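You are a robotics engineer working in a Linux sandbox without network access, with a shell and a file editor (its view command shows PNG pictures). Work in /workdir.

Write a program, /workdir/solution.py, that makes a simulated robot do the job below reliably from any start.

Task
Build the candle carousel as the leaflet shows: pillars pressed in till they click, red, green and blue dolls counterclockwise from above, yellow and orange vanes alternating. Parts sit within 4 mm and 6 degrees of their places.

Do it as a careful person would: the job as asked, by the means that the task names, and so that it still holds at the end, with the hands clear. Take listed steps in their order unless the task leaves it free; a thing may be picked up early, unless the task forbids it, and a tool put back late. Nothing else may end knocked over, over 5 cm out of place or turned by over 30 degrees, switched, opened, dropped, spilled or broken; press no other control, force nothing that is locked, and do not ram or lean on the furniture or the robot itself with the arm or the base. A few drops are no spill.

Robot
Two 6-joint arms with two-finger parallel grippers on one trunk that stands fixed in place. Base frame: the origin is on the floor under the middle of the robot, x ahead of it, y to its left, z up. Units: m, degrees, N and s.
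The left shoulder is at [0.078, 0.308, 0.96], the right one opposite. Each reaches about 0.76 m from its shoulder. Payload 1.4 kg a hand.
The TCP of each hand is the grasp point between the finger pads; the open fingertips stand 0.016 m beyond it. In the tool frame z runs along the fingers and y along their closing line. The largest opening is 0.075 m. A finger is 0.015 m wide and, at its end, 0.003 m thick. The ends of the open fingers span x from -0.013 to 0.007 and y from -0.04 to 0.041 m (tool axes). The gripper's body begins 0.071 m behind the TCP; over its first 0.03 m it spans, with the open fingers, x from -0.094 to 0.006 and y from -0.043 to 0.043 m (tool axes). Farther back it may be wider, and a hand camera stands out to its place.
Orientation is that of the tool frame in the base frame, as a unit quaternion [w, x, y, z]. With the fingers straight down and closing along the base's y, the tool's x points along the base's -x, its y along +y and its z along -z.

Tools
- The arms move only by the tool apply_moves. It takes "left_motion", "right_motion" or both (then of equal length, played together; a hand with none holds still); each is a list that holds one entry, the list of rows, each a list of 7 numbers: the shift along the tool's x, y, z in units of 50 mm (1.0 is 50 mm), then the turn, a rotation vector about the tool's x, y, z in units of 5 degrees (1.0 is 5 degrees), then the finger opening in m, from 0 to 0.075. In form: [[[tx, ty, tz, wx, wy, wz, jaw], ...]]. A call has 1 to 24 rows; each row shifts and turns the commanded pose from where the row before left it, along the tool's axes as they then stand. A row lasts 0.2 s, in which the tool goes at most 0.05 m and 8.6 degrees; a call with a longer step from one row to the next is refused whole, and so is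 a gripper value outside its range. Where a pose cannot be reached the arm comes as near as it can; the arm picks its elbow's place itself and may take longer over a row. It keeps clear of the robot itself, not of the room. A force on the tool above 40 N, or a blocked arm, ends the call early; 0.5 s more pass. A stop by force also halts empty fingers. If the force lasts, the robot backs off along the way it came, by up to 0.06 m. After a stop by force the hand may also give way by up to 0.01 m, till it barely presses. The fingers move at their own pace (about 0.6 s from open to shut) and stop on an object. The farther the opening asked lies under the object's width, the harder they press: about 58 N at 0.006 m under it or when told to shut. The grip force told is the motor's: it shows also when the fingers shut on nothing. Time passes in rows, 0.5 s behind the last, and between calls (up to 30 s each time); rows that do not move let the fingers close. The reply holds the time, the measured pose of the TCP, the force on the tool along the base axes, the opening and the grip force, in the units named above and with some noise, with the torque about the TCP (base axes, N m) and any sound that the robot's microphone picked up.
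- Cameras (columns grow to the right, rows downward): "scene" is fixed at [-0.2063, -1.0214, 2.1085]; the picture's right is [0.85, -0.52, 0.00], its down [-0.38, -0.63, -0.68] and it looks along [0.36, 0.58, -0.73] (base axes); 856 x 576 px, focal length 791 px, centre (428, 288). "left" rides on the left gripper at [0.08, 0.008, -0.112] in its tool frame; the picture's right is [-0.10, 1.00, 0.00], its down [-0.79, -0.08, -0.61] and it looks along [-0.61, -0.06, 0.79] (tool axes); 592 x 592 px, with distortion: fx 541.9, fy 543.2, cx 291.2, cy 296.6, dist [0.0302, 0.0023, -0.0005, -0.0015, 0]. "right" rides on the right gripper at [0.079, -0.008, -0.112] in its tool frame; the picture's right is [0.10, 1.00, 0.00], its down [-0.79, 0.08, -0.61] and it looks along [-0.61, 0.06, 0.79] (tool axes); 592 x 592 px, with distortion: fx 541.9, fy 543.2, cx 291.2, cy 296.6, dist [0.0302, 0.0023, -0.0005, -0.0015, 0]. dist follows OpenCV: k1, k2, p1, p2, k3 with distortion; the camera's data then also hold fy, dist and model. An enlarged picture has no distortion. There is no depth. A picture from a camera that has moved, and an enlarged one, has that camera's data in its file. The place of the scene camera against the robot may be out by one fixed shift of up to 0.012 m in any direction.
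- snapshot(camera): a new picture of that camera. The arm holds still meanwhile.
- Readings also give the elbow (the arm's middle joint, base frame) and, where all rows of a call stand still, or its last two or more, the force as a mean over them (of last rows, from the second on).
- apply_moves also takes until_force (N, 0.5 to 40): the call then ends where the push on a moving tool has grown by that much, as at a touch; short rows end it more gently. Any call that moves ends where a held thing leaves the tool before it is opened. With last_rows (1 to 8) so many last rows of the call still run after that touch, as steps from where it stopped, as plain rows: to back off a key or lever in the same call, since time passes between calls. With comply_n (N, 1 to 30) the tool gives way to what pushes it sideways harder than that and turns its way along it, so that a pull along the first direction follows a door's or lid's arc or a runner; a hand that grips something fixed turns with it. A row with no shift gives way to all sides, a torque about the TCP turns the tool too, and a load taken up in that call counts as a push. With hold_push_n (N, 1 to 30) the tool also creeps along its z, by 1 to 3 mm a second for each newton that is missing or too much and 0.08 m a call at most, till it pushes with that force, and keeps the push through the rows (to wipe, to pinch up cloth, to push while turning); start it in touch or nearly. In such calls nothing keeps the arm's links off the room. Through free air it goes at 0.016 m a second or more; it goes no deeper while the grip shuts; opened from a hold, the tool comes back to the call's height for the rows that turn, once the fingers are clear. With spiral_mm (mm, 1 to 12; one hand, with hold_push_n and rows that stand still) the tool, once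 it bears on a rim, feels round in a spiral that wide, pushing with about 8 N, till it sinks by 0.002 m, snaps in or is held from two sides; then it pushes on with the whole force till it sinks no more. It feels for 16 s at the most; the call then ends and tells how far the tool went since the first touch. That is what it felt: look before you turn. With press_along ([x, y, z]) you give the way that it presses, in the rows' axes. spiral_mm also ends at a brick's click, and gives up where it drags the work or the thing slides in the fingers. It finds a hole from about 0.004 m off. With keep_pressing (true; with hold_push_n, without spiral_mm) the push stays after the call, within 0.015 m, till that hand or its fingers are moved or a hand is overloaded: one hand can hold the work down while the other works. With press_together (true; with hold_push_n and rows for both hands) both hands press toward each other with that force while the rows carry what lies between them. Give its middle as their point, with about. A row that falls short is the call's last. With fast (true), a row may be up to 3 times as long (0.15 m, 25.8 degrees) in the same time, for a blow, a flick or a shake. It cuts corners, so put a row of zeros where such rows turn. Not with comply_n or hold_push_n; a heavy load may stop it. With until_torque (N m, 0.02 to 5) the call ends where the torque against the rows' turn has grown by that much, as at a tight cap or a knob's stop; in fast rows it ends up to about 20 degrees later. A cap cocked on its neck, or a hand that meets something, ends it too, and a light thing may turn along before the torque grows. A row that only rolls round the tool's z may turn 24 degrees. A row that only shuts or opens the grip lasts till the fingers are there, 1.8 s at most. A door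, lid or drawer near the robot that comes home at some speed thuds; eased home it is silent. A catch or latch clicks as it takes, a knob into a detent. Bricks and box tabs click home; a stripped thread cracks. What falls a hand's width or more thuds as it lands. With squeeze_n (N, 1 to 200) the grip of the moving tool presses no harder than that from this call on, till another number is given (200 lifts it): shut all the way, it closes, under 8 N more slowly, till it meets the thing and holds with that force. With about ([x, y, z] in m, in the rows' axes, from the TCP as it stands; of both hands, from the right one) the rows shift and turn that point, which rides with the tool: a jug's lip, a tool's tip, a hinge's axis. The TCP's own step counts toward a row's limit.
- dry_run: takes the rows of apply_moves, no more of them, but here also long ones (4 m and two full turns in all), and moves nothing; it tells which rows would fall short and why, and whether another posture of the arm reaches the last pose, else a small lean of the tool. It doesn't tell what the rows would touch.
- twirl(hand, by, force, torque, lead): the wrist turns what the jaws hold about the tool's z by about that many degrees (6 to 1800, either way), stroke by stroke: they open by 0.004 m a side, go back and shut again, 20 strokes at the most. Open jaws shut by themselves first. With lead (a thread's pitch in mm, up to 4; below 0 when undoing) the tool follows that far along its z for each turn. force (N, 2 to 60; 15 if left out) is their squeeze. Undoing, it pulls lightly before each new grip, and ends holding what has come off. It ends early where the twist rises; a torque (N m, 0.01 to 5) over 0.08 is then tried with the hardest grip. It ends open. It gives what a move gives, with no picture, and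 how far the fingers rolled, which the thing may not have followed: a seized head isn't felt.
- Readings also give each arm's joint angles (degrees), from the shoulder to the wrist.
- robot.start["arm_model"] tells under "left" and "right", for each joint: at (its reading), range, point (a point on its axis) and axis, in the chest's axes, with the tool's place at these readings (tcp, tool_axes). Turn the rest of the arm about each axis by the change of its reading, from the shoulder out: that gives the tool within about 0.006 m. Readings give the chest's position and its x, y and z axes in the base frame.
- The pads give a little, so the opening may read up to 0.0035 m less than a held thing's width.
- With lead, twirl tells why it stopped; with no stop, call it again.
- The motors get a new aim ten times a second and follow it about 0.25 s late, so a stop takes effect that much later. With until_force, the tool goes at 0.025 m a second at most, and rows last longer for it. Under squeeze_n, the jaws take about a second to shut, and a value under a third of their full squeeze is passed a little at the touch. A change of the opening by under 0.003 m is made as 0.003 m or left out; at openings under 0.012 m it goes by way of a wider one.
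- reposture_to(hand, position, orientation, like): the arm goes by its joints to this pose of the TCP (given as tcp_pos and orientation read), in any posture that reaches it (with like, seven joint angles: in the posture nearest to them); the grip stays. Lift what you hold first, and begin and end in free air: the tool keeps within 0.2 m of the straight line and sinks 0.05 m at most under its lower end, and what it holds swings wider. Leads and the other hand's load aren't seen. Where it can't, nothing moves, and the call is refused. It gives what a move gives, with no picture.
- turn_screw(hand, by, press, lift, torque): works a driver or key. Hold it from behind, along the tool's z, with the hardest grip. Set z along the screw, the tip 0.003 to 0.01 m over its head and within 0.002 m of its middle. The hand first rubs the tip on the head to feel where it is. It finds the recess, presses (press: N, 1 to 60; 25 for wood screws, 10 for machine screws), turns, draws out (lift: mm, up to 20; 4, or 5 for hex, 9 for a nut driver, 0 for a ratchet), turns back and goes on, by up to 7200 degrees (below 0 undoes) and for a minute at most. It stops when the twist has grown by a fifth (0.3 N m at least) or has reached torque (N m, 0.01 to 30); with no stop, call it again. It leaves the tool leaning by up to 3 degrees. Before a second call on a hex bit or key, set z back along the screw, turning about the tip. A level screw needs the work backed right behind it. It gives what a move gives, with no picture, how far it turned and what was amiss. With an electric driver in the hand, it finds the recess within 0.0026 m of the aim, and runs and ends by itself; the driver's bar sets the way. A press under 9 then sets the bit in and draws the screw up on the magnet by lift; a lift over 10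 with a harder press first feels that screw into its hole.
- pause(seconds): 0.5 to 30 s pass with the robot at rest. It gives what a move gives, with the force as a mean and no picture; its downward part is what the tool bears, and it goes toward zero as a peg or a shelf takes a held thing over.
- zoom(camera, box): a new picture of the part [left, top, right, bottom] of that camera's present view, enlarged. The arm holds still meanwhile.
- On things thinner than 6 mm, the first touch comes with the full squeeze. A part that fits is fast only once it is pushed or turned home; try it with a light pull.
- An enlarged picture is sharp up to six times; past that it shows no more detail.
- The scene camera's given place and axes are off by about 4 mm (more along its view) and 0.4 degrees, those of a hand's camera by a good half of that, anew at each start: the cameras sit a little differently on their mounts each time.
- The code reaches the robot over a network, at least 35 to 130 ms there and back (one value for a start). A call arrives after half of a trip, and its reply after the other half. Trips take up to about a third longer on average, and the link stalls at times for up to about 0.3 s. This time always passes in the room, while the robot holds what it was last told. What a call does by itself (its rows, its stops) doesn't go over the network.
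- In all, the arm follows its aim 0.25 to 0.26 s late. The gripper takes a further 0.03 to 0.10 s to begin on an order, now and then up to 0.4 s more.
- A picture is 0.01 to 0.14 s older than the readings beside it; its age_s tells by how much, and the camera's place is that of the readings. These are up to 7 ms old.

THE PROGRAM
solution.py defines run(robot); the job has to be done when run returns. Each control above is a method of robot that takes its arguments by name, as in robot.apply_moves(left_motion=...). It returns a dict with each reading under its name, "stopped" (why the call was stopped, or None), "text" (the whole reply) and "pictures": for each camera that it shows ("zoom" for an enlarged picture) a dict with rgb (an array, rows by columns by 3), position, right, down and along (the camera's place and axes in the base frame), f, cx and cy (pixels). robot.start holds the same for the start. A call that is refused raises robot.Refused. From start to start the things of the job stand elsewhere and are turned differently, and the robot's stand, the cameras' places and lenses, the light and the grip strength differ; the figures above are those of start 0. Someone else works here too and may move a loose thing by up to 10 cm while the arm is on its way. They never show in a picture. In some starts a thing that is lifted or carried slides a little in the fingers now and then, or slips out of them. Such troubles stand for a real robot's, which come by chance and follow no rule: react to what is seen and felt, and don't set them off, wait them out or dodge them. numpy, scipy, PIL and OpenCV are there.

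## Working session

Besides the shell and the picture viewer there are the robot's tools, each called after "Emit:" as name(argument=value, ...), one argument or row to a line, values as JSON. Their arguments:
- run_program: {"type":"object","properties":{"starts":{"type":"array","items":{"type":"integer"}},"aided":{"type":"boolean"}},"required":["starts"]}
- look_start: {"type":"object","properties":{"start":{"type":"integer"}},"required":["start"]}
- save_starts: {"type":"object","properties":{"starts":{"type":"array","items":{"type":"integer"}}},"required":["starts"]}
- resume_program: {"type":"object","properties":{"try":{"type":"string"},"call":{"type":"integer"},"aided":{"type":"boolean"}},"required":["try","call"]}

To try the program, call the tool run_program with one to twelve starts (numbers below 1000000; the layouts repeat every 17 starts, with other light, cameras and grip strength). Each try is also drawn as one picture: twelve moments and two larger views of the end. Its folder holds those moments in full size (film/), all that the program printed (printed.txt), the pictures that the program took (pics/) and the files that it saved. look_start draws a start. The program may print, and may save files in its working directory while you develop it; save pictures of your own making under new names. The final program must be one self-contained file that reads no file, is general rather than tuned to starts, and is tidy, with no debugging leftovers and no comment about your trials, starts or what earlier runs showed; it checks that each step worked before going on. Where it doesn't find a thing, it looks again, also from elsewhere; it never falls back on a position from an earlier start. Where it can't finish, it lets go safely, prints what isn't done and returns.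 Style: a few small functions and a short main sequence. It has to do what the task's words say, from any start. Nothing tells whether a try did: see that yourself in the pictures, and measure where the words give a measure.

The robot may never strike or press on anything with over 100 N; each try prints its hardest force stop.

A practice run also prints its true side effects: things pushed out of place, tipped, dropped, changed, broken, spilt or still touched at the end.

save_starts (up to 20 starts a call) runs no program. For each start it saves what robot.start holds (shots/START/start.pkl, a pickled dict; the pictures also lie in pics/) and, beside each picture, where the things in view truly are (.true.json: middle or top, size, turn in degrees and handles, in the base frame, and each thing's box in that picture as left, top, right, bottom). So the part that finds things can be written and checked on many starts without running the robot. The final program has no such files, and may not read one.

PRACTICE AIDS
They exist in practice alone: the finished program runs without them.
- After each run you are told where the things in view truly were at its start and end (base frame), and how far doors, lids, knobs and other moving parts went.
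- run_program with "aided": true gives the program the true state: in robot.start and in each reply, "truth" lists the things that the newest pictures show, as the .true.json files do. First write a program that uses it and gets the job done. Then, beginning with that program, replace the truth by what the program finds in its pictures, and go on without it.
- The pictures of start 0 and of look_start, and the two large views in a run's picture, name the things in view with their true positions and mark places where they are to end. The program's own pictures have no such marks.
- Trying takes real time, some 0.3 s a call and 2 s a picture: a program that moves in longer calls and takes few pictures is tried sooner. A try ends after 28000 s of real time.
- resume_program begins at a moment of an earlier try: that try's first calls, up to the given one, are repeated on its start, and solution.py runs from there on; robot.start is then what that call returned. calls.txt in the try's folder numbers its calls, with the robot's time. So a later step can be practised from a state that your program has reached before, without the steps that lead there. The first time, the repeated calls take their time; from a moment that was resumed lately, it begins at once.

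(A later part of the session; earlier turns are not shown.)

```bash
cd /workdir; cat src/e_kit.py src/f_plan.py
```

```text
# ---------------------------------------------------------------- finding the parts

HAND = "finger", "palm", "camera"


class Loose(Thing):
    """A thing that stands on the table, and the patch of colour by which it is picked out."""

    def __init__(self, world, name, shape, patch, yaws=(0,), period=None, slip=8, ahead=0):
        super().__init__(world, name, shape)
        self.patch, self.yaws, self.period, self.slip, self.ahead = patch, yaws, period, slip, ahead
        self.drift = spread(1, yaw=0.5 * bool(period or len(yaws) > 1))


class Kit:
    """The robot's arms and all the parts."""

    def __init__(self, robot):
        world = self.world = World()
        self.arms = self.left, self.right = Arm(world, robot, "left"), Arm(world, robot, "right")
        self.left.other, self.right.other = self.right, self.left
        turns = np.array([0, -20, 20, -40, 40, -60, 60, -80, 80])
        self.base = Loose(world, "base", BASE, ("wood", 20, 100, 0.55), [-90], 180, 25)
        self.holder = Loose(world, "holder", HOLDER, ("white", 34, 55, 0.55), turns - 90, slip=12)
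        self.rack = Loose(world, "rack", RACK, ("vane", 35, 100, 0.18), turns[:5], slip=40, ahead=50)
        self.bridge = Loose(world, "bridge", BRIDGE, ("green", 15, 40, 0.3), turns - 90, slip=35)
        self.hub = Loose(world, "hub", HUB, ("wood", 16, 39, 0.55), period=60)
        self.dolls = [Loose(world, colour + " doll", doll_shape(colour), (colour, 26, 18, 0.35)) for colour in ("red", "green", "blue")]
        self.lights = [Loose(world, "tea light", LIGHT, ("white", 15, 18, 0.55), slip=4) for _ in range(4)]
        self.turntable = Thing(world, "turntable", TURNTABLE, self.holder, spot(0, 0, HOLDER_TOP), spread(0.3, 0.4, 0.4))
        self.pillars = [Thing(world, "pillar", PILLAR, self.holder, spot(x, 0, HOLDER_TOP), spread(0.4, 0.4, 0.7)) for x in (150, 95)]
        self.vanes = [Thing(world, "vane", vane_shape("vane"), self.rack, spot(0, y, RACK_TOP) @ pose(turn=[0, DEG, 0]),
                            spread(0.4, 0.4, 1, 1)) for y in range(125, -126, -50)]
        self.tints = np.zeros(6)

    def missing(self):
        return [thing for thing in self.world.things if thing.parent is None and not thing.found]


def candidates(view, thing):
    """Places in a picture that have the thing's colour and that no other known thing accounts for."""
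    places, eye = view.blobs(*thing.patch), view.camera.place
    ground = eye + (places - eye) * (TABLE + 2 * MM - eye[2]) / (places[:, 2:] - eye[2])
    others = [other for other in view.world.things if other.found and not other.hangs_on(thing)]
    return places[~view.hidden(ground, view.project(ground), others)]


def guesses(view, thing, near):
    """Frames at which to look for a loose thing, each with how far it may lie from there."""
    places = [place for place in candidates(view, thing)
              if near is None or np.linalg.norm((place - near)[:2]) < 0.13 + thing.ahead * MM]
    known = thing.place.any()
    yaws = [yaw_of(thing.frame)] if known and len(thing.family()) > 1 else np.radians(thing.yaws)
    frames = [(pose([*place[:2], TABLE], UP * yaw) @ spot(-thing.ahead, 0, 0), thing.slip * MM) for yaw in yaws for place in places[:3]]
    return frames + [(pose([*thing.place[:2], TABLE], UP * yaw_of(thing.frame)), 0.04)] * int(known and thing.slip > 10)


def seek(view, thing, near=None):
    """Looks for a loose thing anywhere in a picture, or within a hand's width of a place."""
    world, family = view.world, thing.family()
    before, known, best = world.save(), thing.found, (0.52 if thing.place.any() and len(family) > 1 else 0.62, None)
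    for member in family:
        member.found = True
    for frame, slip in guesses(view, thing, near):
        world.restore(before)
        thing.hang(None, frame, spread(100, 0.1, 0.05, 5 * (len(thing.yaws) > 1 or len(family) > 1)))
        if view.shows(family) < 0.5 or (view.fit(thing, 0.35, family, slip) or 0) < 0.35:
            continue
        if thing.period and len(family) == 1:
            view.spin(thing, thing.period / 2)
        thing.loosen(3 * thing.drift)
        share = view.fit(thing, 0.35, family) or 0
        if share > best[0] and view.shows(family) > 0.65:
            best = share, world.save()
        if best[0] > 0.7:
            break
    world.restore(best[1] or before)
    for member in family:
        member.found = known or best[1] is not None
    return best[1] is not None


def track(view, wanted=(), others=None):
    """Fits the wanted things, and before them the others that the picture shows well. Gives the share seen of each."""
    things = [thing for thing in others or view.world.things if thing.found and thing.name not in HAND and thing not in wanted]
    sizes = {thing: view.outline(thing)[3].sum() for thing in things}
    things = [thing for thing in sorted(things, key=sizes.get, reverse=True)
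              if sizes[thing] > 100 or (sizes[thing] > 20 and view.shows([thing]) > 0.6)]
    for thing in wanted:
        if thing.spun and view.fit(thing, 0.35):
            view.spin(thing, thing.spun)
            thing.loosen(2 * thing.drift + spread(0, yaw=1))
            thing.spun = 0
    return {thing: view.fit(thing, 0.5 if thing in wanted else 0.55) or 0 for thing in things + list(wanted)}


def lookout(arm, x, y):
    """A tool pose high over this place, looking outward from the shoulder and as steeply down as the arm allows."""
    shoulder = arm.chain.points[0]
    frames = np.array([tool_pose([x, y, 1.01], np.arctan2(y - shoulder[1], x - shoulder[0]), tilt * DEG) for tilt in range(4, 50, 2)])
    return frames[arm.posture(frames)[1].argmax()]


def survey(kit):
    """Looks over the table from above until every part is found."""
    for places in (((0.38, 0.12), (0.43, 0.32), (0.27, 0.36)), ((0.42, 0.2), (0.4, 0.48), (0.25, 0.22))):
        for arm in kit.arms:
            for x, y in places * (not arm.held):
                travel(arm, lookout(arm, x, arm.sign * y))
                view = arm.view()
                view.fit(arm.fingers[0], 0.65, arm.fingers)
                track(view)
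                for thing in kit.missing():
                    seek(view, thing)
                kit.tints += [view.tint(vane) if vane.found else 0 for vane in kit.vanes]
        if not kit.missing() and (np.abs(kit.tints) > 20).sum() >= 5:
            return
    raise Failed("not found: " + ", ".join(thing.name for thing in kit.missing()))


# ---------------------------------------------------------------- choosing grasps

ROUND = [spot(0, 0, 0, yaw) for yaw in range(0, 360, 12)]
TILTS = np.arange(8, 53, 4) * DEG
BACK = spot(0, 0, -45)
HOVER = 0.017


class Grip:
    """How a kind of part is held: the fingertips' height over its origin, its width there, how much wider the jaws
    open, how deep it goes into its seat (all in mm), the squeeze (N), and the places and headings for the hand."""

    def __init__(self, tips, width, play, depth, squeeze, sites=ROUND):
        self.tips, self.width, self.opening, self.depth = tips * MM, width * MM, (width + play) * MM, depth * MM
        self.squeeze, self.sites = squeeze, sites
        upright = [tool_pose(UP * (tips + 6.1 * np.sin(tilt) + 6 * np.cos(tilt)) * MM, 0, tilt) @ spot(0, 0, -10) for tilt in TILTS]
        self.holds = np.array(sites)[:, None] @ np.array(upright)  # the tool's poses in the part's frame, by site and tilt


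POCKET_WALLS = [spot(0, 0, 0, yaw) @ spot(0, side * 113.8, 0) for yaw in range(45, 360, 90) for side in (-1, 1)]
GRIPS = {"base": Grip(15.2, 8.2, 16, 0, 200, POCKET_WALLS), "turntable": Grip(108, 9.2, 24, 14, 40),
         "doll": Grip(9, 26, 18, 5, 20), "pillar": Grip(78, 17, 20, 13, 200), "tea light": Grip(7, 38, 14, 5, 30),
         "bridge": Grip(3, 26, 22, 43, 40, [spot(0, 0, 0), spot(0, 0, 0, 180)]),
         "hub": Grip(21, 17.7, 22, 15.4, 30), "vane": Grip(7.5, 12.9, 6, 15, 25, [spot(3, 0, 0)])}
BRIDGE_HOOK = Grip(4, 0, 60, 0, 0, [spot(0, side * 31, 0, side * 90) for side in (-1, 1)])


def grip_of(part):
    return next(grip for name, grip in GRIPS.items() if part.name.endswith(name))


def ease(arm, part, frame, grip, holds, least=1.5 * MM):
    """How good each hold is for taking or leaving a part that stands at this frame: the room round the hand in mm,
    less a toll on awkward postures. Below 0 it is of no use."""
    tools = frame @ holds
    flat = tools.reshape(-1, 4, 4)
    postures, reached = arm.posture(np.array([flat, shifted(flat, UP * (grip.depth + HOVER)), flat @ BACK]))
    points = obstacles(arm, [part] + arm.other.parts)
    points = points[points[:, 2] > frame[2, 3] + grip.tips - 0.5 * MM]
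    shapes = [shape for shape in hand_shapes(arm, grip.opening) if shape[0] is not part.shape]
    room = np.where(reached.all(0), 0.012, -1.0)
    for station in postures:
        left = room > least
        room[left] = np.minimum(room[left], clearance(arm, station[left], points, shapes, 0.012, 0))
    _, _, elbow, _, side, roll = np.degrees(postures[1]).T
    toll = ((side - 90) / 50) ** 2 + (roll / 80) ** 2 + (np.maximum(62 - elbow, 0) / 12) ** 2 + (lean_of(flat) / DEG / 60 - 3) ** 2
    return np.where(room > least, (room - least + MM) / MM / (1 + toll / 3), -1).reshape(tools.shape[:-2])


def best_of(scores):
    """The index of the best score; None if all are of no use."""
    return np.unravel_index(scores.argmax(), scores.shape) if scores.max() > 0 else None


def choose_grasp(kit, parts, seat):
    """The arm, part and hold that serve best both for taking one of these parts and for leaving it in the seat."""
    grip, scores = grip_of(parts[0]), []
    for arm in kit.arms:
        leaving = ease(arm, parts[0], seat.frame, grip, seat.turns[:, None] @ grip.holds[0]).max(0)
        taking = np.array([ease(arm, part, part.frame, grip, grip.holds) for part in parts])
        scores.append(np.minimum(taking, leaving) + 0.2 * np.maximum(taking, leaving) * ((taking > 0) & (leaving > 0)))
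    choice = best_of(np.array(scores))
    log('  plan', choice, np.max(scores))
    return choice and (kit.arms[choice[0]], parts[choice[1]], grip.holds[choice[2:]])


def way_of(thing, shift, turn):
    """A thing's frames as it is shifted and turned."""
    count = int(2 + abs(turn) / (15 * DEG) + np.linalg.norm(shift) / 0.03)
    return [shifted(thing.frame, shift * share) @ pose(turn=UP * turn * share) for share in np.linspace(0, 1, count)]


def choose_stroke(kit, thing, grip, way):
    """The free arm and the hold that bring a thing far along a way, and that much of the way. A hold that travels far
    itself is best: it leads the thing, and need not twist it."""
    start, local, sites = thing.frame, thing.local, np.array(grip.sites)
    scores, best = np.array([np.full(grip.holds.shape[:2], -1 if arm.held else np.inf) for arm in kit.arms]), (0, None)
    for done, frame in enumerate(way):
        thing.local = local @ inv(start) @ frame
        for arm, score in zip(kit.arms, scores):
            if score.max() > 0:
                score[score > 0] = np.minimum(score[score > 0], ease(arm, thing, frame, grip, grip.holds[score > 0]))
        travelled = np.linalg.norm(((frame - start) @ sites)[:, :3, 3], axis=1) + done * 0.005
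        worth = np.sign(scores) * np.sqrt(np.abs(scores)) * travelled[:, None]
        if worth.max() > best[0]:
            side, *choice = best_of(worth)
            best = worth.max(), (kit.arms[side], grip.holds[tuple(choice)], way[1:done + 1])
            log('  stroke', done, len(way) - 1, side, choice, scores[(side, *choice)])
    thing.local = local
    if not best[1]:
        raise Failed("the %s cannot be moved on" % thing.name)
    return best[1]


def roomiest(kit, thing, frames, wanted):
    """Of these frames for a thing on the table, the one with the most room round it; else the nearest to the wanted."""
    others = cKDTree(obstacles(kit.left, thing.family() + kit.right.parts))
    return max(frames, key=lambda frame: min(others.query(carry(frame, thing.shape.points))[0].min(), 0.022)
               - 0.2 * np.linalg.norm(frame[:3, 3] - wanted[:3, 3]) - 0.02 * abs(yaw_of(inv(wanted) @ frame)))
```

```bash
cd /workdir; cat src/g_hand.py
```

```text
# ---------------------------------------------------------------- handling

def refit(view, thing, least):
    """Fits a thing that is not quite as expected, allowing it and the hand that holds it ever more to have shifted."""
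    tries = []
    for wider in (0, 3, 8):
        before = view.world.save()
        thing.loosen(thing.drift * wider)
        if isinstance(thing.parent, Arm):
            thing.parent.loosen(SLACK * wider / 4)
        tries.append(((view.fit(thing, least) or 0) - 0.01 * wider, view.world.save()))
        view.world.restore(before)
    share, state = max(tries, key=lambda entry: entry[0])
    if share > least:
        view.world.restore(state)
    return share > least


def look(arm, *wanted, close=None):
    """Takes a picture, and with the other hand one of a point from close, and fits what they show. The wanted things
    may have shifted; each must be seen."""
    if arm.held and arm.gap < grip_of(arm.held).width - 6 * MM:
        raise Failed("the %s slipped out of the fingers" % arm.held.name)
    for thing in arm.world.things:
        thing.shake(1 if thing in wanted or thing is wanted[0].root() else 0.1)
    views, unseen = [], set(wanted)
    for eye, point, others in [(arm, None, None), (arm.other, close, wanted[0].root().family())][:1 + (close is not None)]:
        eye.shake(np.full(6, 0.85))
        view = eye.view(point)
        views.append(view)
        shares = track(view, wanted, others)
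        for thing in wanted:
            plain = view.outline(thing)[3].sum() > 60 and (others or thing is arm.held)
            if shares[thing] >= 0.5 or plain and refit(view, thing, 0.45):
                unseen.discard(thing)
    for thing in filter(unseen.__contains__, wanted):
        if not any([refit(view, thing, 0.3 if thing is arm.held else 0.42) for view in views]):
            miss(views[0], thing)


def miss(view, thing):
    """Deals with a thing that is not where it was: it or its carrier may have been moved a little, or be lost."""
    root = thing.root()
    if root is not thing and refit(view, root, 0.55):
        root = thing
    elif root.parent is None and seek(view, root, root.place) and refit(view, thing, 0.42):
        return
    if not isinstance(root.parent, Arm):
        root.lose()
    raise Failed("the %s is not where it should be" % thing.name)


def park(arm, point=None):
    """Takes an idle hand out of the way, to where its camera looks at this point of the carousel."""
    eye = np.array([0.24, arm.sign * 0.38, 1.07])
    way = (WORK_SPOT if point is None else point) - eye
    frame = tool_pose(0 * UP, np.arctan2(way[1], way[0]), np.arctan2(np.hypot(*way[:2]), -way[2]) - 23 * DEG)
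    askew = point is not None and frame[:3, 2] @ arm.frame[:3, 2] < np.cos(5 * DEG)
    if arm.held:
        travel(arm, lookout(arm, 0.42, arm.sign * 0.3))
    elif askew or np.linalg.norm(arm.camera.place - eye) > 0.05:
        travel(arm, shifted(frame, eye - carry(frame, arm.mount[:3, 3])), OPEN)


def reach(arm, part, grip, hold):
    """Brings the open hand round a part."""
    park(arm.other)
    arm.jaw = grip.opening
    travel(arm, part.frame @ hold @ BACK @ spot(0, 0, -15))
    near_enough = np.clip((grip.opening - grip.width) / 4, 1.5 * MM, 3 * MM)
    expected = part.place
    look(arm, part)
    for stations in ((40, 26), (12,), (0,), (15, 0), (15, 0), (15, 0)):
        if np.linalg.norm(part.place - expected) > 0.02:
            raise Failed("the %s has moved" % part.name)
        arm.glide(*(part.frame @ hold @ spot(0, 0, -back) for back in stations), step=0.003 + stations[-1] * 1e-4)
        look(arm, part)
        goal = part.frame @ hold
        log('   miss', (inv(goal) @ arm.frame)[:3, 3] / MM, rotvec((inv(goal) @ arm.frame)[:3, :3]) / DEG, 'z %.1f' % ((arm.place[2] - goal[2, 3]) / MM))
        if np.linalg.norm(arm.place - goal[:3, 3]) < near_enough and abs(arm.place[2] - goal[2, 3]) < 1.6 * MM:
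            return


def grab(arm, part, grip):
    """Shuts the fingers on a part."""
    arm.set_jaw(0, squeeze_n=grip.squeeze)
    log('   gap %.1f' % (arm.gap / MM))
    if not -4 * MM < arm.gap - grip.width < 2.5 * MM:
        arm.set_jaw(grip.opening)
        raise Failed("the fingers missed the " + part.name)


def pick(arm, part, hold):
    """Takes a part and lifts it clear; from then on it rides with the tool."""
    grip = grip_of(part)
    reach(arm, part, grip, hold)
    local, keyed = inv(arm.frame) @ part.frame, len(grip.holds) < 3
    grab(arm, part, grip)
    local[1, 3] = 0
    part.hang(arm, local, spread(1, 1, 1.5, 1.5 * keyed))
    arm.held, arm.clicked, part.rest, part.drift = part, False, None, spread(0.3, 0.3, 0.4, 0.4 * keyed)
    arm.source = arm.frame
    arm.glide(shifted(arm.source, UP * (grip.depth + 0.002)), step=0.003, force=0)
    arm.glide(shifted(arm.source, UP * (grip.depth + HOVER)), force=0)
    arm.friction.forget(5)
    look(arm, part)


def let_go(arm, grip):
    """Opens the hand and draws it back."""
    arm.held = None
    arm.set_jaw(grip.opening)
    arm.glide(arm.frame @ spot(0, 0, -15), arm.frame @ BACK, step=0.006)


def drag(arm, thing, way, force=0):
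    """Takes a thing that the hand holds or touches through these frames, without lifting it."""
    local, movable, gap = inv(thing.frame) @ arm.frame, thing.parent is None, arm.gap
    if arm.glide(*(frame @ local for frame in way), step=0.008, force=force) and arm.gap > gap - 2 * MM:
        behind = np.clip(arm.chain.inverse(way[-1] @ local, arm.true)[0] - arm.true, -2.5 * DEG, 2.5 * DEG)
        arm.follow([arm.true + behind * share for share in (1, 1.4, 1.8)], force)
    moved = inv(thing.frame) @ arm.frame @ inv(local)
    thing.correct(np.r_[moved[:2, 3] * movable, 0, 0, 0, yaw_of(moved)])
    thing.loosen(spread(10 * movable, yaw=6))
    thing.spun = 40 * (thing.shape in (BASE, TURNTABLE) and len(thing.family()) == 1)


def steer(kit, thing, grip, goal, enough=lambda: False):
    """Slides or turns a thing, stroke by stroke, to about this frame. A grip with no squeeze only pushes."""
    for _ in range(7):
        shift = (goal[:3, 3] - thing.place) * [1, 1, 0] * (thing.parent is None)
        turn = wrap(yaw_of(goal) - yaw_of(thing.frame))
        log('  left to go', shift / MM, turn / DEG)
        if np.linalg.norm(shift) < 0.013 and abs(turn) < 7 * DEG or enough():
            return
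        arm, hold, way = choose_stroke(kit, thing, grip, way_of(thing, shift, turn))
        reach(arm, thing, grip, hold)
        if grip.squeeze:
            grab(arm, thing, grip)
        drag(arm, thing, way, 4 * (thing is kit.base))
        let_go(arm, grip)
        look(arm, thing)
    raise Failed("the %s does not go where it is wanted" % thing.name)


# ---------------------------------------------------------------- putting in

class Seat:
    """The place of a part on its owner. With no period (degrees) the part may face any way. It has to be lined up to
    within the slack (mm) where it meets the rim, and then lies within the play. With a guide, the rim is the shoulder
    of that shaft, which lies by the free way (mm) below its tip."""

    def __init__(self, owner, local, period=None, slack=0.5, play=spread(0.5, 0.3, 0.5, 0.3), guide=None, free=0, clicks=False):
        self.owner, self.local, self.period, self.play, self.guide = owner, local, period and period * DEG, play, guide
        self.slack, self.free, self.clicks = slack * MM, free * MM, clicks
        self.turns = np.array([spot(0, 0, 0, yaw) for yaw in range(0, 360, period or 12)])

    @property
    def frame(self):
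        return self.owner.frame @ self.local

    def facing(self, frame):
        """The seat, turned by whole periods (or freely) so that it faces most like this frame."""
        turn = yaw_of(inv(self.frame) @ frame)
        return self.frame @ pose(turn=UP * (turn - wrap(turn, self.period) if self.period else turn))

    def height(self, part):
        return (inv(self.frame) @ part.frame)[2, 3]

    def rim(self, part):
        return grip_of(part).depth - self.free

    def mouth(self, part):
        """The frame of the part as it meets the rim."""
        frame = shifted(self.facing(part.frame), UP * self.rim(part))
        if self.guide:
            frame[:2, 3] = carry(self.guide.frame, UP * SHAFT_TOP * MM)[:2]
        return frame

    def look(self, arm, part):
        look(arm, self.guide or self.owner, part, close=self.mouth(part)[:3, 3])

    def holds(self, part):
        """Whether the part sits well here."""
        off = inv(self.facing(part.frame)) @ part.frame
        log('   sits', off[:3, 3] / MM, rotvec(off[:3, :3]) / DEG)
        return np.linalg.norm(off[:3, 3]) < 3.2 * MM and np.linalg.norm(rotvec(off[:3, :3])) < 5 * DEG


def landing(arm, part, goal):
    """The turns of the shoulder and the two wrist bends that land the foot of a held part as at the goal frame, and
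    by how much it lands aside if either bend is left out."""
    foot, turns = UP * part.shape.points[:, 2].min(), np.zeros(6)
    for _ in range(3):
        frame, jacobian = arm.chain.forward(arm.true + turns)
        point = carry(frame @ part.local, foot)
        lever = jacobian[:3] + np.cross(jacobian[3:].T, point - frame[:3, 3]).T
        turns[[1, 3, 4]] += np.linalg.solve(lever[:, [1, 3, 4]], carry(goal, foot) - point)
    return turns, np.linalg.norm(lever - np.outer(lever[:, 1], lever[2] / lever[2, 1]), axis=0) * np.abs(turns)


def dip(arm, turn, force=None):
    """Lowers or raises the tool by the shoulder alone: the other joints stay stuck, so the way is known exactly."""
    arm.follow([arm.true + SHOULDER * part for part in np.linspace(0, turn, 2 + int(abs(turn) / (0.35 * DEG)))[1:]], force)


def line_up(arm, part, seat, aside):
    """Brings a held part close over its seat, so that a dip of the shoulder lands it there. Gives that dip."""
    for count in range(16):
        seat.look(arm, part)
        goal = shifted(seat.mouth(part), aside)
        if np.linalg.norm((goal[:3, 3] - part.place)[:2]) > 0.025:
            raise Failed("the seat of the %s has moved" % part.name)
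        turns, misses = landing(arm, part, goal)
        posture = arm.chain.inverse(goal @ inv(part.local), arm.true)[0]
        crooked = np.linalg.norm(rotvec((inv(goal) @ arm.chain.forward(arm.true + turns)[0] @ part.local)[:3, :3]))
        over = part.place[2] - goal[2, 3] - seat.free
        log('   hover', (inv(goal) @ part.frame)[:3, 3] / MM, 'crooked %.1f' % (crooked / DEG), 'turns', np.round(turns / DEG, 2).tolist(), misses[3:5] / MM)
        if crooked > (1 if seat.free else 1.5) * DEG or over > 14 * MM:
            arm.nudge(posture - arm.true - SHOULDER * (seat.free + 7 * MM) / -arm.chain.forward(posture)[1][2, 1])
        elif misses.max() < seat.slack * (1 + count / 15):
            break
        elif over < 2 * MM:
            dip(arm, -0.8 * DEG)
        else:
            arm.nudge(turns * (misses > 0.7 * seat.slack))
    return turns[1]


def wriggle(arm, goal, force):
    """Presses toward a tool pose while the wrist goes round in small circles."""
    centre = arm.chain.inverse(goal, arm.true)[0] - (arm.true - arm.q) + arm.friction.lead(SHOULDER) + arm.bear(force, arm.q)
    angles = np.arange(13) * np.pi / 3
    size = (1.6 + 0.9 * np.sin(angles / 4)) * DEG
    circle = np.outer(size * np.cos(angles), np.eye(6)[3]) + np.outer(size * np.sin(angles), np.eye(6)[4])
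    arm.send([*(centre + circle), centre, centre])


def ease_in(arm, part, seat, aside):
    """Lowers a held part into its seat. Tells whether it got there."""
    dip(arm, line_up(arm, part, seat, aside) + 1.3 * DEG, 0)
    log('   dipped', (inv(seat.frame) @ part.frame)[:3, 3] / MM)
    for attempt in range(4):
        seat.look(arm, part)
        log('   seen', (inv(seat.frame) @ part.frame)[:3, 3] / MM, rotvec((inv(seat.facing(part.frame)) @ part.frame)[:3, :3]) / DEG)
        if seat.height(part) < (5 if seat.clicks else 1.8) * MM:
            return True
        if seat.height(part) > seat.rim(part) - 1 * MM or attempt == 3:
            return False
        goal = seat.facing(part.frame) @ inv(part.local)
        if attempt:
            wriggle(arm, goal, 3)
        else:
            arm.glide(goal, step=0.003, force=3)


def press_home(arm, part):
    for force in (12, 20, 27, 33, 33):
        if not arm.clicked:
            arm.follow([arm.true], force)
            log('   pressed', force, arm.clicked, part.place / MM)
    if not arm.clicked:
        raise Failed("the %s did not click" % part.name)


def put_in(arm, part, seat):
    """Carries a held part to its seat and puts it in. After a miss it lifts the part and aims a little differently."""
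    grip, random, aside = grip_of(part), np.random.default_rng(), np.zeros(3)
    holds = seat.turns @ inv(part.local)
    choice = best_of(ease(arm, part, seat.frame, grip, holds, -2 * MM))
    if choice is None:
        raise Failed("the seat of the %s is out of reach" % part.name)
    park(arm.other, seat.mouth(part)[:3, 3])
    travel(arm, shifted(seat.frame @ holds[choice], UP * (grip.depth + HOVER)))
    part.loosen(3 * part.drift)
    for attempt in range(12):
        if ease_in(arm, part, seat, aside):
            return seat.clicks and press_home(arm, part)
        aside = random.normal(size=3) * [1, 1, 0] * seat.slack * min(attempt / 3, 1.5)
        dip(arm, (grip.depth + 0.007 - seat.height(part)) / arm.chain.forward(arm.q)[1][2, 1])
    raise Failed("the %s did not go in" % part.name)


def leave(arm, part, seat):
    """Lets go of a part in its seat and checks how it sits."""
    part.hang(seat.owner, inv(seat.owner.frame) @ seat.facing(part.frame), seat.play * 2)
    part.drift, part.spun = seat.play, {TURNTABLE: 60, HUB: 30}.get(part.shape, 0)
    let_go(arm, grip_of(part))
    seat.look(arm, part)
    if not seat.holds(part):
        raise Failed("the %s does not sit well" % part.name)
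    part.built_in, part.rest = True, seat.local


def fetch(kit, parts, seat):
    """Takes one of these like parts for the seat, first of all one that sits badly there. Gives the arm and the part."""
    for arm in kit.arms:
        if arm.held in parts:
            return arm, arm.held
    parts = [part for part in parts if not part.built_in]
    grasp = choose_grasp(kit, [part for part in parts if part.parent is seat.owner] or parts, seat)
    if grasp is None:
        raise Failed("no grasp for the " + parts[0].name)
    pick(*grasp)
    return grasp[:2]


def install(kit, parts, seat):
    arm, part = fetch(kit, parts, seat)
    put_in(arm, part, seat)
    leave(arm, part, seat)
```

```bash
cd /workdir; cat src/h_main.py; cat dev/sol_steps.py dev/harness.py dev/build.py dev/sub.py
```

```text
# ---------------------------------------------------------------- the leaflet's steps

def bearing(seat):
    """In which direction a seat lies from its owner's middle."""
    return np.arctan2(*(seat.frame[:3, 3] - seat.owner.place)[1::-1])


def renumber(thing, period, yaw):
    """Counts the like seats of a round thing from the one that lies nearest to this direction (degrees)."""
    off = yaw_of(thing.frame) - yaw * DEG
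    thing.correct(np.r_[np.zeros(5), wrap(off, period * DEG) - off])


def begin(kit):
    for arm in kit.arms:
        arm.glide(lookout(arm, *arm.place[:2]), step=0.03)
    survey(kit)
    for rank, index in enumerate(kit.tints.argsort()):
        kit.vanes[index].name = "orange vane" if rank < 3 else "yellow vane"
    log('NOTE tints', kit.tints.round())


def place_base(kit):
    """Sets the base where the hands reach all its pockets: near the front edge, one pillar behind the other."""
    renumber(kit.base, 180, 0)
    frames = [shifted(pose(WORK_SPOT), [0, y * MM, 0]) for y in range(-20, 41, 5)]
    steer(kit, kit.base, GRIPS["base"], roomiest(kit, kit.base, frames, pose(WORK_SPOT)))


def fit_turntable(kit):
    install(kit, [kit.turntable], Seat(kit.base, spot(0, 0, BASE_TOP + 0.3), slack=0.7, play=spread(0.7, 0.2, 0.3, 2)))
    renumber(kit.turntable, 120, 145)


def fit_doll(kit, number):
    seat = Seat(kit.turntable, spot(0, 0, 0, 120 * number) @ spot(DOLL_SPAN, 0, DISC_TOP - 5))
    beyond = wrap(bearing(seat) - 150 * DEG)
    if abs(beyond) > 70 * DEG:
        steer(kit, kit.turntable, GRIPS["turntable"], kit.turntable.frame @ pose(turn=UP * (np.sign(beyond) * 45 * DEG - beyond)))
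    install(kit, [kit.dolls[number]], seat)


def fit_pillar(kit, side):
    install(kit, kit.pillars, Seat(kit.base, spot(side * PILLAR_SPAN, 0, BASE_TOP), slack=0.7, clicks=True))


def fit_light(kit, angle):
    install(kit, kit.lights, Seat(kit.base, spot(0, 0, 0, angle) @ spot(LIGHT_SPAN, 0, BASE_TOP - 5), slack=0.35))


def fit_far_light(kit):
    """Only the left hand reaches the far left pocket, so the right one passes it a tea light by way of the near one."""
    if not kit.left.held and not any(light.parent is kit.base for light in kit.lights):
        fit_light(kit, 135)
    for light in kit.lights:
        light.built_in = False
    fit_light(kit, 45)


def fit_bridge(kit):
    bridge, seat = kit.bridge, Seat(kit.base, spot(0, 0, BASE_TOP + PILLAR_TOP - 0.6), 180, 0.4, guide=kit.turntable, free=15.4)
    if bridge.parent is None:
        renumber(bridge, 180, -90)
        frames = [spot(x, y, TABLE / MM, yaw) for x in (560, 580, 600) for y in range(250, 311, 20) for yaw in (-68, -112)]
        steer(kit, bridge, BRIDGE_HOOK, roomiest(kit, bridge, frames, bridge.frame), lambda: choose_grasp(kit, [bridge], seat))
    install(kit, [bridge], seat)


def fit_hub(kit):
    install(kit, [kit.hub], Seat(kit.turntable, spot(0, 0, SHAFT_TOP), play=spread(0.7, 0.4, 0.8, 1.5)))
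    for thing in [kit.turntable] + kit.dolls:
        thing.found = False  # from now on they turn along unseen
    renumber(kit.hub, 60, 45)


def fit_vane(kit, number):
    """Puts a vane into the slot that faces the right hand's way, and by it turns the next slot there."""
    seat = Seat(kit.hub, spot(0, 0, 0, 60 * number) @ spot(SLOT_SPAN, 0, HUB_TOP), 360, 0.25)
    handles = [vane.local @ GRIPS["vane"].sites[0] for vane in kit.vanes if vane.built_in]
    if not handles:
        renumber(kit.hub, 60, 45)
    elif abs(wrap(bearing(seat) - 45 * DEG)) > 35 * DEG:
        steer(kit, kit.hub, Grip(7.5, 12.9, 6, 0, 25, handles), kit.hub.frame @ pose(turn=UP * wrap(55 * DEG - bearing(seat))))
    arm, vane = fetch(kit, [vane for vane in kit.vanes if vane.name.startswith(("yellow", "orange")[number % 2])], seat)
    put_in(arm, vane, seat)
    if number < 5:
        drag(arm, kit.hub, way_of(kit.hub, 0 * UP, -bearing(seat))[1:])
    leave(arm, vane, seat)
    vane.rest = seat.local @ pose([0.3 * MM, 0, 0.6 * MM], [0, 2.3 * DEG, 0])  # the blade's weight tips it within its play


STEPS = [("finding the parts", begin), ("the base", place_base), ("the turntable", fit_turntable),
         ("the red doll", fit_doll, 0), ("the green doll", fit_doll, 1), ("the blue doll", fit_doll, 2),
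         ("the near pillar", fit_pillar, -1), ("the far pillar", fit_pillar, 1), ("tea light 1", fit_far_light),
         ("tea light 2", fit_light, 315), ("tea light 3", fit_light, 135), ("tea light 4", fit_light, 225),
         ("the bridge", fit_bridge), ("the hub", fit_hub), *(("vane %d" % (k + 1), fit_vane, k) for k in range(6))]


# ---------------------------------------------------------------- when things go wrong

def withdraw(arm):
    """Takes a hand straight out of a tight place, and then out of the way."""
    if arm.held and arm.gap < grip_of(arm.held).width - 6 * MM:
        arm.held.lose()
        arm.held = None
    if not arm.held and arm.jaw == 0:
        arm.set_jaw(arm.gap + 0.006)
    if clearance(arm, arm.true[None], obstacles(arm), hand_shapes(arm))[0] < 4 * MM:
        out = shifted(arm.frame, UP * (grip_of(arm.held).depth + 0.005)) if arm.held else arm.frame @ BACK
        if arm.posture(out)[1]:
            arm.glide(out, force=0)
    park(arm)


def recover(kit):
    """After a step has failed: frees the hands, and looks for whatever is no longer where it was."""
    for arm in kit.arms:
        withdraw(arm)
    if kit.missing():
        survey(kit)
    if kit.turntable.built_in and np.linalg.norm(kit.base.place - WORK_SPOT) > 0.055:
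        place_base(kit)


def persist(kit, step, *details, tries=6):
    """Does a step, and after a failure does it again. Gives the last trouble, or None once it has worked."""
    for attempt in range(tries):
        try:
            if attempt:
                recover(kit)
            return step(kit, *details)
        except (Failed, kit.left.robot.Refused) as trouble:
            log('TROUBLE', trouble)
            last = str(trouble)
    return last


def clear_hands(kit):
    """Sets what a hand still holds back where it was taken, and takes both hands away from the work."""
    for arm in kit.arms:
        if arm.held:
            part, grip = arm.held, grip_of(arm.held)
            travel(arm, shifted(arm.source, UP * (grip.depth + HOVER)))
            arm.glide(arm.source, step=0.003, force=2)
            part.hang(None, part.frame, part.drift)
            let_go(arm, grip)
        withdraw(arm)


def run(robot):
    kit = Kit(robot)
    for done, (_, *step) in enumerate(STEPS):
        trouble = persist(kit, *step)
        if trouble:
            print("Stopped: %s. Not done: %s." % (trouble, ", ".join(name for name, *_ in STEPS[done:])))
            break
    else:
        print("The carousel is built.")
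    trouble = persist(kit, clear_hands, tries=3)
    if trouble:
        print("The hands are not clear: %s." % trouble)
import sys,os
sys.path.insert(0,'/workdir/dev')
import harness,core
from core import *
from harness import log,trace
for n in 'travel reach grab pick let_go steer line_up wriggle press_home put_in leave drag recover survey'.split(): trace(n)
harness.S.cap=2300
def do(k,x):
    t=core.persist(k,*x)
    if t: raise Failed(t)
def steps(k):
    return [lambda x=x:do(k,x[1:]) for x in core.STEPS+[('',core.clear_hands)]]
def run(robot):
    harness.run(robot,steps)
"""dev only: logging, checkpoints"""
import sys,os,pickle,glob,time,json,traceback,functools
os.environ['OPENBLAS_NUM_THREADS']='1'
import numpy as np,cv2
cv2.setNumThreads(1)
import core
from core import *
np.set_printoptions(precision=1,suppress=True,linewidth=200)
S=type('S',(),dict(calls=0,t=0.,truth={},pics=0,f=None,kit=None,depth=0,rec=[],t0=time.time(),view=None))
def log(*a,side=None,data=None):
    if data is not None:
        with open('data.pkl','ab') as f: pickle.dump((S.calls,a[0].strip(),side,data),f)
    if str(a[0]).strip()=='C': return
    if S.f is None: S.f=open('log.txt','a',buffering=1)
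    print('%4d %6.1f '%(S.calls,S.t)+' '*S.depth+' '.join(str(x) for x in a),file=S.f)
core.log=log
class Stop(BaseException): pass
S.cap=9999
class Proxy:
    def __init__(s,r): s.r,s.start,s.Refused=r,r.start,r.Refused
    def __getattr__(s,n):
        def call(**k):
            flush()
            if S.t>S.cap: raise Stop()
            r=getattr(s.r,n)(**k);S.calls+=1;S.t=r.get('time',S.t);S.last=r
            if r.get('pictures'): S.pics+=1
            if r.get('truth'): S.truth=r['truth']
            if r.get('stopped') or 'out of reach' in r['text']: log('STOPPED',r['stopped'] or 'out of reach')
            snd=[l for l in r.get('text','').split('\n') if 'sound' in l.lower() or 'heard' in l.lower()]
            if snd: log('SOUND',snd)
            with open('rec.pkl','ab') as f: pickle.dump((S.calls,n,k,{a:b for a,b in r.items() if a!='pictures'}),f)
            return r
        return call
def things():
    t=S.truth
    return t['things'] if isinstance(t,dict) and 'things' in t else t
def overlay(v,s=1.5):
    im=cv2.resize((v.rgb[...,::-1]*255).astype(np.uint8),None,fx=s,fy=s,interpolation=cv2.INTER_CUBIC)
    for t in v.world.things:
        if t.found and t.name not in('palm','camera'):
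            X,n,c,w=v.outline(t)
            for a,b in zip(((v.project(X)+.5)*s-.5)[::2],w[::2]): cv2.circle(im,(int(a[0]*8),int(a[1]*8)),6,(255,255,0) if b==1 else (255,0,255),-1,cv2.LINE_AA,3)
    return im
def flush():
    if S.view is not None:
        v,n=S.view;S.view=None
        if v.fits: log('  fits',' '.join(v.fits))
        if S.draw:
            os.makedirs('ov',exist_ok=True);im=overlay(v);cv2.putText(im,str(n),(8,30),0,1,(255,255,255),2);cv2.imwrite('ov/%04d.jpg'%n,im,[1,88])
S.draw=True
_view=Arm.view
def view(s,point=None):
    v=_view(s,point);v.fits=[];S.view=(v,S.calls)
    os.makedirs('st',exist_ok=True);dump(S.kit,'st/%04d.pkl'%S.calls,small=True)
    return v
Arm.view=view
_fit=View.fit
def fit(s,t,least=.5,*a,**k):
    p=t.place.copy();r=_fit(s,t,least,*a,**k)
    if hasattr(s,'fits') and least>.3 : s.fits.append('%s:%s'%(t.name.replace(' ','')[:6],'-' if r is None else '%.2f'%r))
    return r
View.fit=fit
class P(pickle.Pickler):
    def persistent_id(s,o):
        if isinstance(o,Proxy): return 'robot'
        if o is s.kit.left.lens or o is s.kit.right.lens: return 'lens'+('left' if o is s.kit.left.lens else 'right')
        if isinstance(o,Shape): return 'shape'+str([t.shape for t in s.kit.world.things].index(o))
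class U(pickle.Unpickler):
    def persistent_load(s,i): return s.robot if i=='robot' else getattr(s.fresh,i[4:]).lens if i.startswith('lens') else s.fresh.world.things[int(i[5:])].shape
def dump(kit,f,small=False):
    for a in kit.arms: a.reply={k:v for k,v in a.reply.items() if k!='pictures'}
    with open(f,'wb') as h: p=P(h);p.kit=kit;p.dump(kit)
def undump(f,robot=None,fresh=None):
    class R: start=pickle.load(open(glob.glob(os.path.dirname(f)+'/start.pkl')[0] if os.path.exists(os.path.dirname(f)+'/start.pkl') else os.path.dirname(f)+'/../start.pkl','rb'))
    u=U(open(f,'rb'));u.robot=robot;u.fresh=fresh or Kit(R);return u.load()
def key(r): return json.dumps([round(r['time'],1)]+[np.round(r[h+'_tcp_pos'],4).tolist() for h in('left','right')])
def checkpoint(kit,k):
    flush();S.proxy.pause(seconds=.5)
    f=os.path.abspath('ck_%02d.pkl'%k);dump(kit,f)
    with open('/workdir/dev/ck.txt','a') as h: h.write(json.dumps([key(S.last),f,k,S.calls])+'\n')
    log('CHECKPOINT',k,'real %.0f cpu %.0f pics %d'%(time.time()-S.t0,time.process_time(),S.pics))
def trace(name,post=None):
    fn=getattr(core,name)
    @functools.wraps(fn)
    def w(*a,**k):
        log(name,*[x.name if isinstance(x,Thing) else x.side for x in a if isinstance(x,(Thing,Arm))]);S.depth+=1
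        try: r=fn(*a,**k)
        except Failed as e: log('FAILED',e);raise
        finally: S.depth-=1
        if post: log(' ->',post(r,*a,**k))
        return r
    setattr(core,name,w)
def run(robot,steps,stop=99):
    S.proxy=robot=Proxy(robot);first=0
    if robot.start['time']>0:
        r=robot.start;v=lambda k:np.hstack(json.loads(k))
        c=sorted(((np.abs(v(a[0])-v(key(r)))*np.r_[.002,np.ones(6)]).max(),-i,a) for i,a in enumerate(map(json.loads,open('/workdir/dev/ck.txt'))))[0]
        assert c[0]<.003,c
        _,f,first,S.calls=c[2];kit=undump(f,robot);S.t=r['time']
        os.system('cp %s/start.pkl .'%os.path.dirname(f));log('RESUMED',f)
    else:
        pickle.dump(robot.start,open('start.pkl','wb'));kit=Kit(robot)
    S.kit=kit
    try:
        for k,step in list(enumerate(steps(kit)))[first:stop]:
            step();checkpoint(kit,k+1)
        print('ok t=%.0f'%S.t)
    except Failed as e: print('FAILED step',k,e);log('GAVE UP',e)
    except Stop: print('cap at step',k);log('GAVE UP cap')
    except Exception: log(traceback.format_exc());print(traceback.format_exc()[-300:])
    flush();dump(kit,'end.pkl')
import glob
open('/workdir/dev/core.py','w').write(''.join(open(f).read() for f in sorted(glob.glob('/workdir/src/[a-z]_*.py'))).rstrip()+'\n')
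def sub(f,a,b,n=1):
    p='/workdir/src/'+f;s=open(p).read(); assert s.count(a)>=1,(f,a); open(p,'w').write(s.replace(a,b) if n==0 else s.replace(a,b,n))
def between(f,a,b,new):
    p='/workdir/src/'+f;s=open(p).read();i=s.index(a);j=s.index(b,i) if b else len(s);open(p,'w').write(s[:i]+new+s[j:])
```

```bash
cd /workdir/dev; cat t21.py; cat rp.py; cat dry.py; cat brief.py; cat ov.py
```

```text
from rp import *
import re
for run in('021_start19','022_start19','023_start103','023_start105','023_start111'):
    L=open(D(run)+'/log.txt').read().split('\n');o=[]
    for i,l in enumerate(L):
        if re.search(r'put_in right \w+ vane',l):
            n=int(l.split()[0])
            if not os.path.exists(D(run)+'/st/%04d.pkl'%n): continue
            try: k,v=state(run,n-(280 if 0 else 0))
            except Exception as e: o.append('%d:%s'%(n,type(e).__name__));continue
            if v.camera is not k.right.camera or k.right.place[2]>.85: continue
            track(v,[k.right.held]);r=[]
            for wider in(0,3,8):
                b=k.world.save();k.rack.loosen(k.rack.drift*wider);r.append('%.2f'%(v.fit(k.rack,.5) or 0));k.world.restore(b)
            o.append('%d:%s'%(n,'/'.join(r)))
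    print(run,*o)
from harness import *
import harness
from view import grid
harness.log=core.log=lambda *a,**k:None
def D(run): return glob.glob('/workdir/runs/'+run)[0]
@functools.cache
def recs(run):
    o=[]
    with open(D(run)+'/rec.pkl','rb') as f:
        while True:
            try: o.append(pickle.load(f))
            except EOFError: return o
def pic(run,n):
    N=[r[0] for r in recs(run) if r[1] in('snapshot','zoom')];f=sorted(glob.glob(D(run)+'/pics/*.png'),key=lambda f:int(f.split('/')[-1].split('_')[0]))[N.index(n)-len(N)][:-4];p=json.load(open(f+'.json'));p['rgb']=cv2.imread(f+'.png')[...,::-1];return p,[r[2]['camera'] for r in recs(run) if r[0]==n][0]
def start(run): return pickle.load(open(D(run)+'/start.pkl','rb'))
def state(run,n):
    k=undump(D(run)+'/st/%04d.pkl'%n);p,h=pic(run,n);return k,View(p,getattr(k,h).camera)
def replay(run):
    class R: start=globals()['start'](run)
    kit=Kit(R);yield kit
    for n,name,k,r in recs(run):
        if name=='apply_moves': (kit.left if 'left_motion' in k else kit.right).read(r)
        elif name=='snapshot':
            a=getattr(kit,k['camera']);p,_=pic(run,n);a.moved_to(a.chain.inverse(a.camera_pose(p)@inv(a.mount),a.q)[0]);v=View(p,a.camera);v.fits=[];v.n=n;v.arm=a;yield v
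def alltruth(run):
    T={}
    for n,name,k,r in recs(run):
        for t in r.get('truth',[]): T[(t['name'],tuple(t['centre']))]=t
    return list(T.values())
def errs(kit,T):
    o=[]
    for t in kit.world.things:
        if t.found and t.name not in('finger','palm','camera','holder','rack'):
            nm=t.name.replace(' doll',' c');C=[x for x in T if nm in x['name']]
            p=t.place if nm!='vane' else carry(t.frame,np.array([.0395,0,0]))
            if C:
                x=min(C,key=lambda x:np.linalg.norm((x['centre']-p)[:2]));e=(p-x['centre'])[:2]*1e3
                o.append('%s %.0f,%.0f'%(t.name[:4],*e)+('/%.0f'%wrap(yaw_of(t.frame)/DEG-x['yaw'],{'hub':60}.get(nm,180)) if nm in('base','hub','bridge') else ''))
    return ' '.join(o)
"""kinematic dry run of the whole build: dry.py seeds..."""
from rp import *
import core as c
def truth(k,s,rng,move):
    T={(t['name'],tuple(t['centre'])):t for f in glob.glob(f'../shots/{s}/pics/*.true.json') for t in json.load(open(f))['things']};T=list(T.values())
    g=lambda n:[t for t in T if n in t['name']]
    def far(p):
        o=[]
        for t in T:
            l=carry(inv(spot(t['centre'][0]*1e3,t['centre'][1]*1e3,0,t['yaw'])),np.r_[p,0])[:2]
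            if 'turntable' in t['name']: o.append(np.linalg.norm(np.maximum(np.abs(l-[.065,0])-[.115,.03],0)))
            o.append(np.linalg.norm(l)-t['size'][0]/2 if abs(t['size'][0]-t['size'][1])<.003 else np.linalg.norm(np.maximum(np.abs(l)-np.array(t['size'][:2])/2,0)))
        return min(o)
    for n,cnt,lo,hi,r in(('red carousel doll',1,(.45,.19),(.6,.3),.04),('blue carousel doll',1,(.45,.19),(.6,.3),.04),('tea light',4,(.51,-.3),(.66,-.11),.045),('rotor hub',1,(.55,.36),(.66,.49),.06)):
        while len(g(n))<cnt:
            p=rng.uniform(lo,hi);r*=.999
            if far(p)>r: T.append(dict(name=n,centre=[*p,.75],size=[.03,.03,.03],yaw=0))
    off=rng.normal(0,4,2)
    P=lambda t:spot(t['centre'][0]*1e3+off[0],t['centre'][1]*1e3+off[1],740,t['yaw'])
    for t,n in [(k.base,'base'),(k.bridge,'bridge'),(k.hub,'hub'),(k.holder,'turntable')]+[(d,d.name.split()[0]+' carousel doll') for d in k.dolls]: t.local=P(g(n)[0])
    assert len(g('tea'))==4 and len(g('vane'))==6,(len(g('tea')),len(g('vane')))
    for l,t in zip(k.lights,g('tea')): l.local=P(t)
    V=sorted(g('vane'),key=lambda t:-t['centre'][1]);R=np.array([(P(t)@spot(-39.5,0,0))[:3,3] for t in V]);d=R[0]-R[-1]
    k.rack.local=pose(R.mean(0),UP*(np.arctan2(d[1],d[0])-np.pi/2))
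    k.tints=np.array([100. if 'yellow' in t['name'] else -100. for t in V])
    for t in k.world.things: t.found=True
LOG=[]
def follow(s,postures,force=None):
    s.q=s.aim=np.array(postures[-1])-s.bias.local-s.local;s.rows+=len(postures)+4;return True
def set_jaw(s,o,**k):
    s.jaw=s.gap=o
    for f,side in zip(s.fingers,(-1,1)): f.local=pose([0,side*o/2,0])
def grab(a,part,grip): set_jaw(a,grip.width)
Arm.follow=follow;Arm.set_jaw=set_jaw;Arm.rows=0;c.grab=grab;c.look=lambda *a,**k:None;c.press_home=lambda *a:None
_ease_in=c.ease_in
def ease_in(arm,part,seat,aside):
    c.line_up(arm,part,seat,aside);arm.glide(seat.facing(part.frame)@inv(part.local));return True
c.ease_in=ease_in
_drag=c.drag
def drag(arm,thing,way,force=0):
    _drag(arm,thing,way,force);LOG.append('drag')
    thing.correct(np.r_[RNG.normal(0,.004,2)*(thing.parent is None),0,0,0,RNG.normal(0,3*DEG)*(not arm.held)])
c.drag=drag
_leave=c.leave
def leave(arm,part,seat):
    _leave(arm,part,seat)
    if part.shape in(HUB,TURNTABLE): part.correct(np.r_[np.zeros(5),RNG.uniform(-1,1)])
c.leave=leave
_cg=c.choose_grasp
def lg(*a,**k):
    if a[0]=='  plan': LOG.append('%s%.0f'%('-' if a[1] is None else 'LR'[a[1][0]],a[2]))
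c.log=lg
def one(seed):
    global RNG
    s=seed%17;RNG=np.random.default_rng(seed);LOG.clear()
    class R: start=pickle.load(open(f'../shots/{s}/start.pkl','rb'))
    k=Kit(R)
    for a in k.arms: a.bias.local=RNG.normal(0,1,6)*np.array([.8,1,1,1.5,1.5,1.5])*DEG
    c.survey=lambda k:truth(k,s,RNG,0)
    L=[(c.begin,),(c.place_base,),(c.fit_turntable,)]+[(c.fit_doll,n) for n in range(3)]+[(c.fit_pillar,-1),(c.fit_pillar,1),(c.fit_far_light,),(c.fit_light,315),(c.fit_light,135),(c.fit_light,225),(c.fit_bridge,),(c.fit_hub,)]+[(c.fit_vane,n) for n in range(6)]
    t=time.time()
    for x in L:
        LOG.append('|'+x[0].__name__.split('_')[-1][:2])
        try: x[0](k,*x[1:])
        except Failed as e: LOG.append('FAILED %s'%e);pickle.dump(0,open('/dev/null','wb'));one.k=k;break
    print(seed,' '.join(LOG),'%.0fs'%(time.time()-t),flush=True);return k
if __name__=='__main__':
    for seed in sys.argv[1:]: one(int(seed))
"""brief.py run [from call] : one line per step"""
import sys,glob,re
for d in sorted(glob.glob('/workdir/runs/'+sys.argv[1]+'*')):
    print('==',d.split('/')[-1]);o=[];h=0;t0=None
    for l in open(d+'/log.txt'):
        m=re.match(r'\s*(\d+)\s+([\d.]+)\s+(.*)',l)
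        if not m: last=l.rstrip()[:160];last and last[0]!=' ' and print(last);continue
        n,t,x=int(m[1]),float(m[2]),re.sub(r'\s+',' ',m[3]).replace('[ ','[').replace(' ]',']')
        if len(sys.argv)>2 and n<int(sys.argv[2]): continue
        w=x.split(' ')[0]
        if t0 is None: t0=t
        if w=='hover': h+=1
        elif w=='dipped': o.append('h%d'%h);h=0
        elif w=='seen': o.append(x[5:].split(']')[0]+']')
        elif w=='pick': o.append(x[5]+' '+x.split(' ',2)[2])
        elif w in('wriggle','steer'): o.append(w.upper()[:3])
        elif w=='left': o.append('togo '+re.sub(r'(\.\d)\d+',r'\1',x[11:]))
        elif w=='pressed': o.append('p'+x[8:10]+x[11])
        elif w in('sits','SOUND','STOPPED','GAVE','RESUMED','gap','TROUBLE','Traceback','NOTE'): o.append(('@%d '%n if w in('TROUBLE','SOUND','STOPPED') else '')+x[:100])
        elif w=='CHECKPOINT': print(' ck%s@%d %.0fs:'%(x.split()[1],n,t-t0),' '.join(o));o=[];t0=t
    if o: print(' end@%d:'%n,' '.join(o))
# ov.py run [calls...] -> /tmp/v/a.png
from view import *
d=glob.glob('../runs/'+sys.argv[1])[0];F=sorted(glob.glob(d+'/ov/*.jpg'))
if len(sys.argv)>2:
    w=set()
    for a in sys.argv[2].split(','):
        a=a.split('-');w|=set(range(int(a[0]),int(a[-1])+1))
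    F=[f for f in F if int(f[-8:-4]) in w]
n=int(sys.argv[3]) if len(sys.argv)>3 else 4
s=int(sys.argv[4]) if len(sys.argv)>4 else 1600//n
cv2.imwrite('/tmp/v/a.png',grid([cv2.imread(f) for f in F],n,s,s))
```

```bash
cd /workdir; ls; ls tries 2>/dev/null | tail -8; nproc; free -g
```

```text
dev
pics
runs
shots
solution.py
src
start0
2
               total        used        free      shared  buff/cache   available
Mem:               3           0           3           0           0           3
Swap:              0           0           0
```

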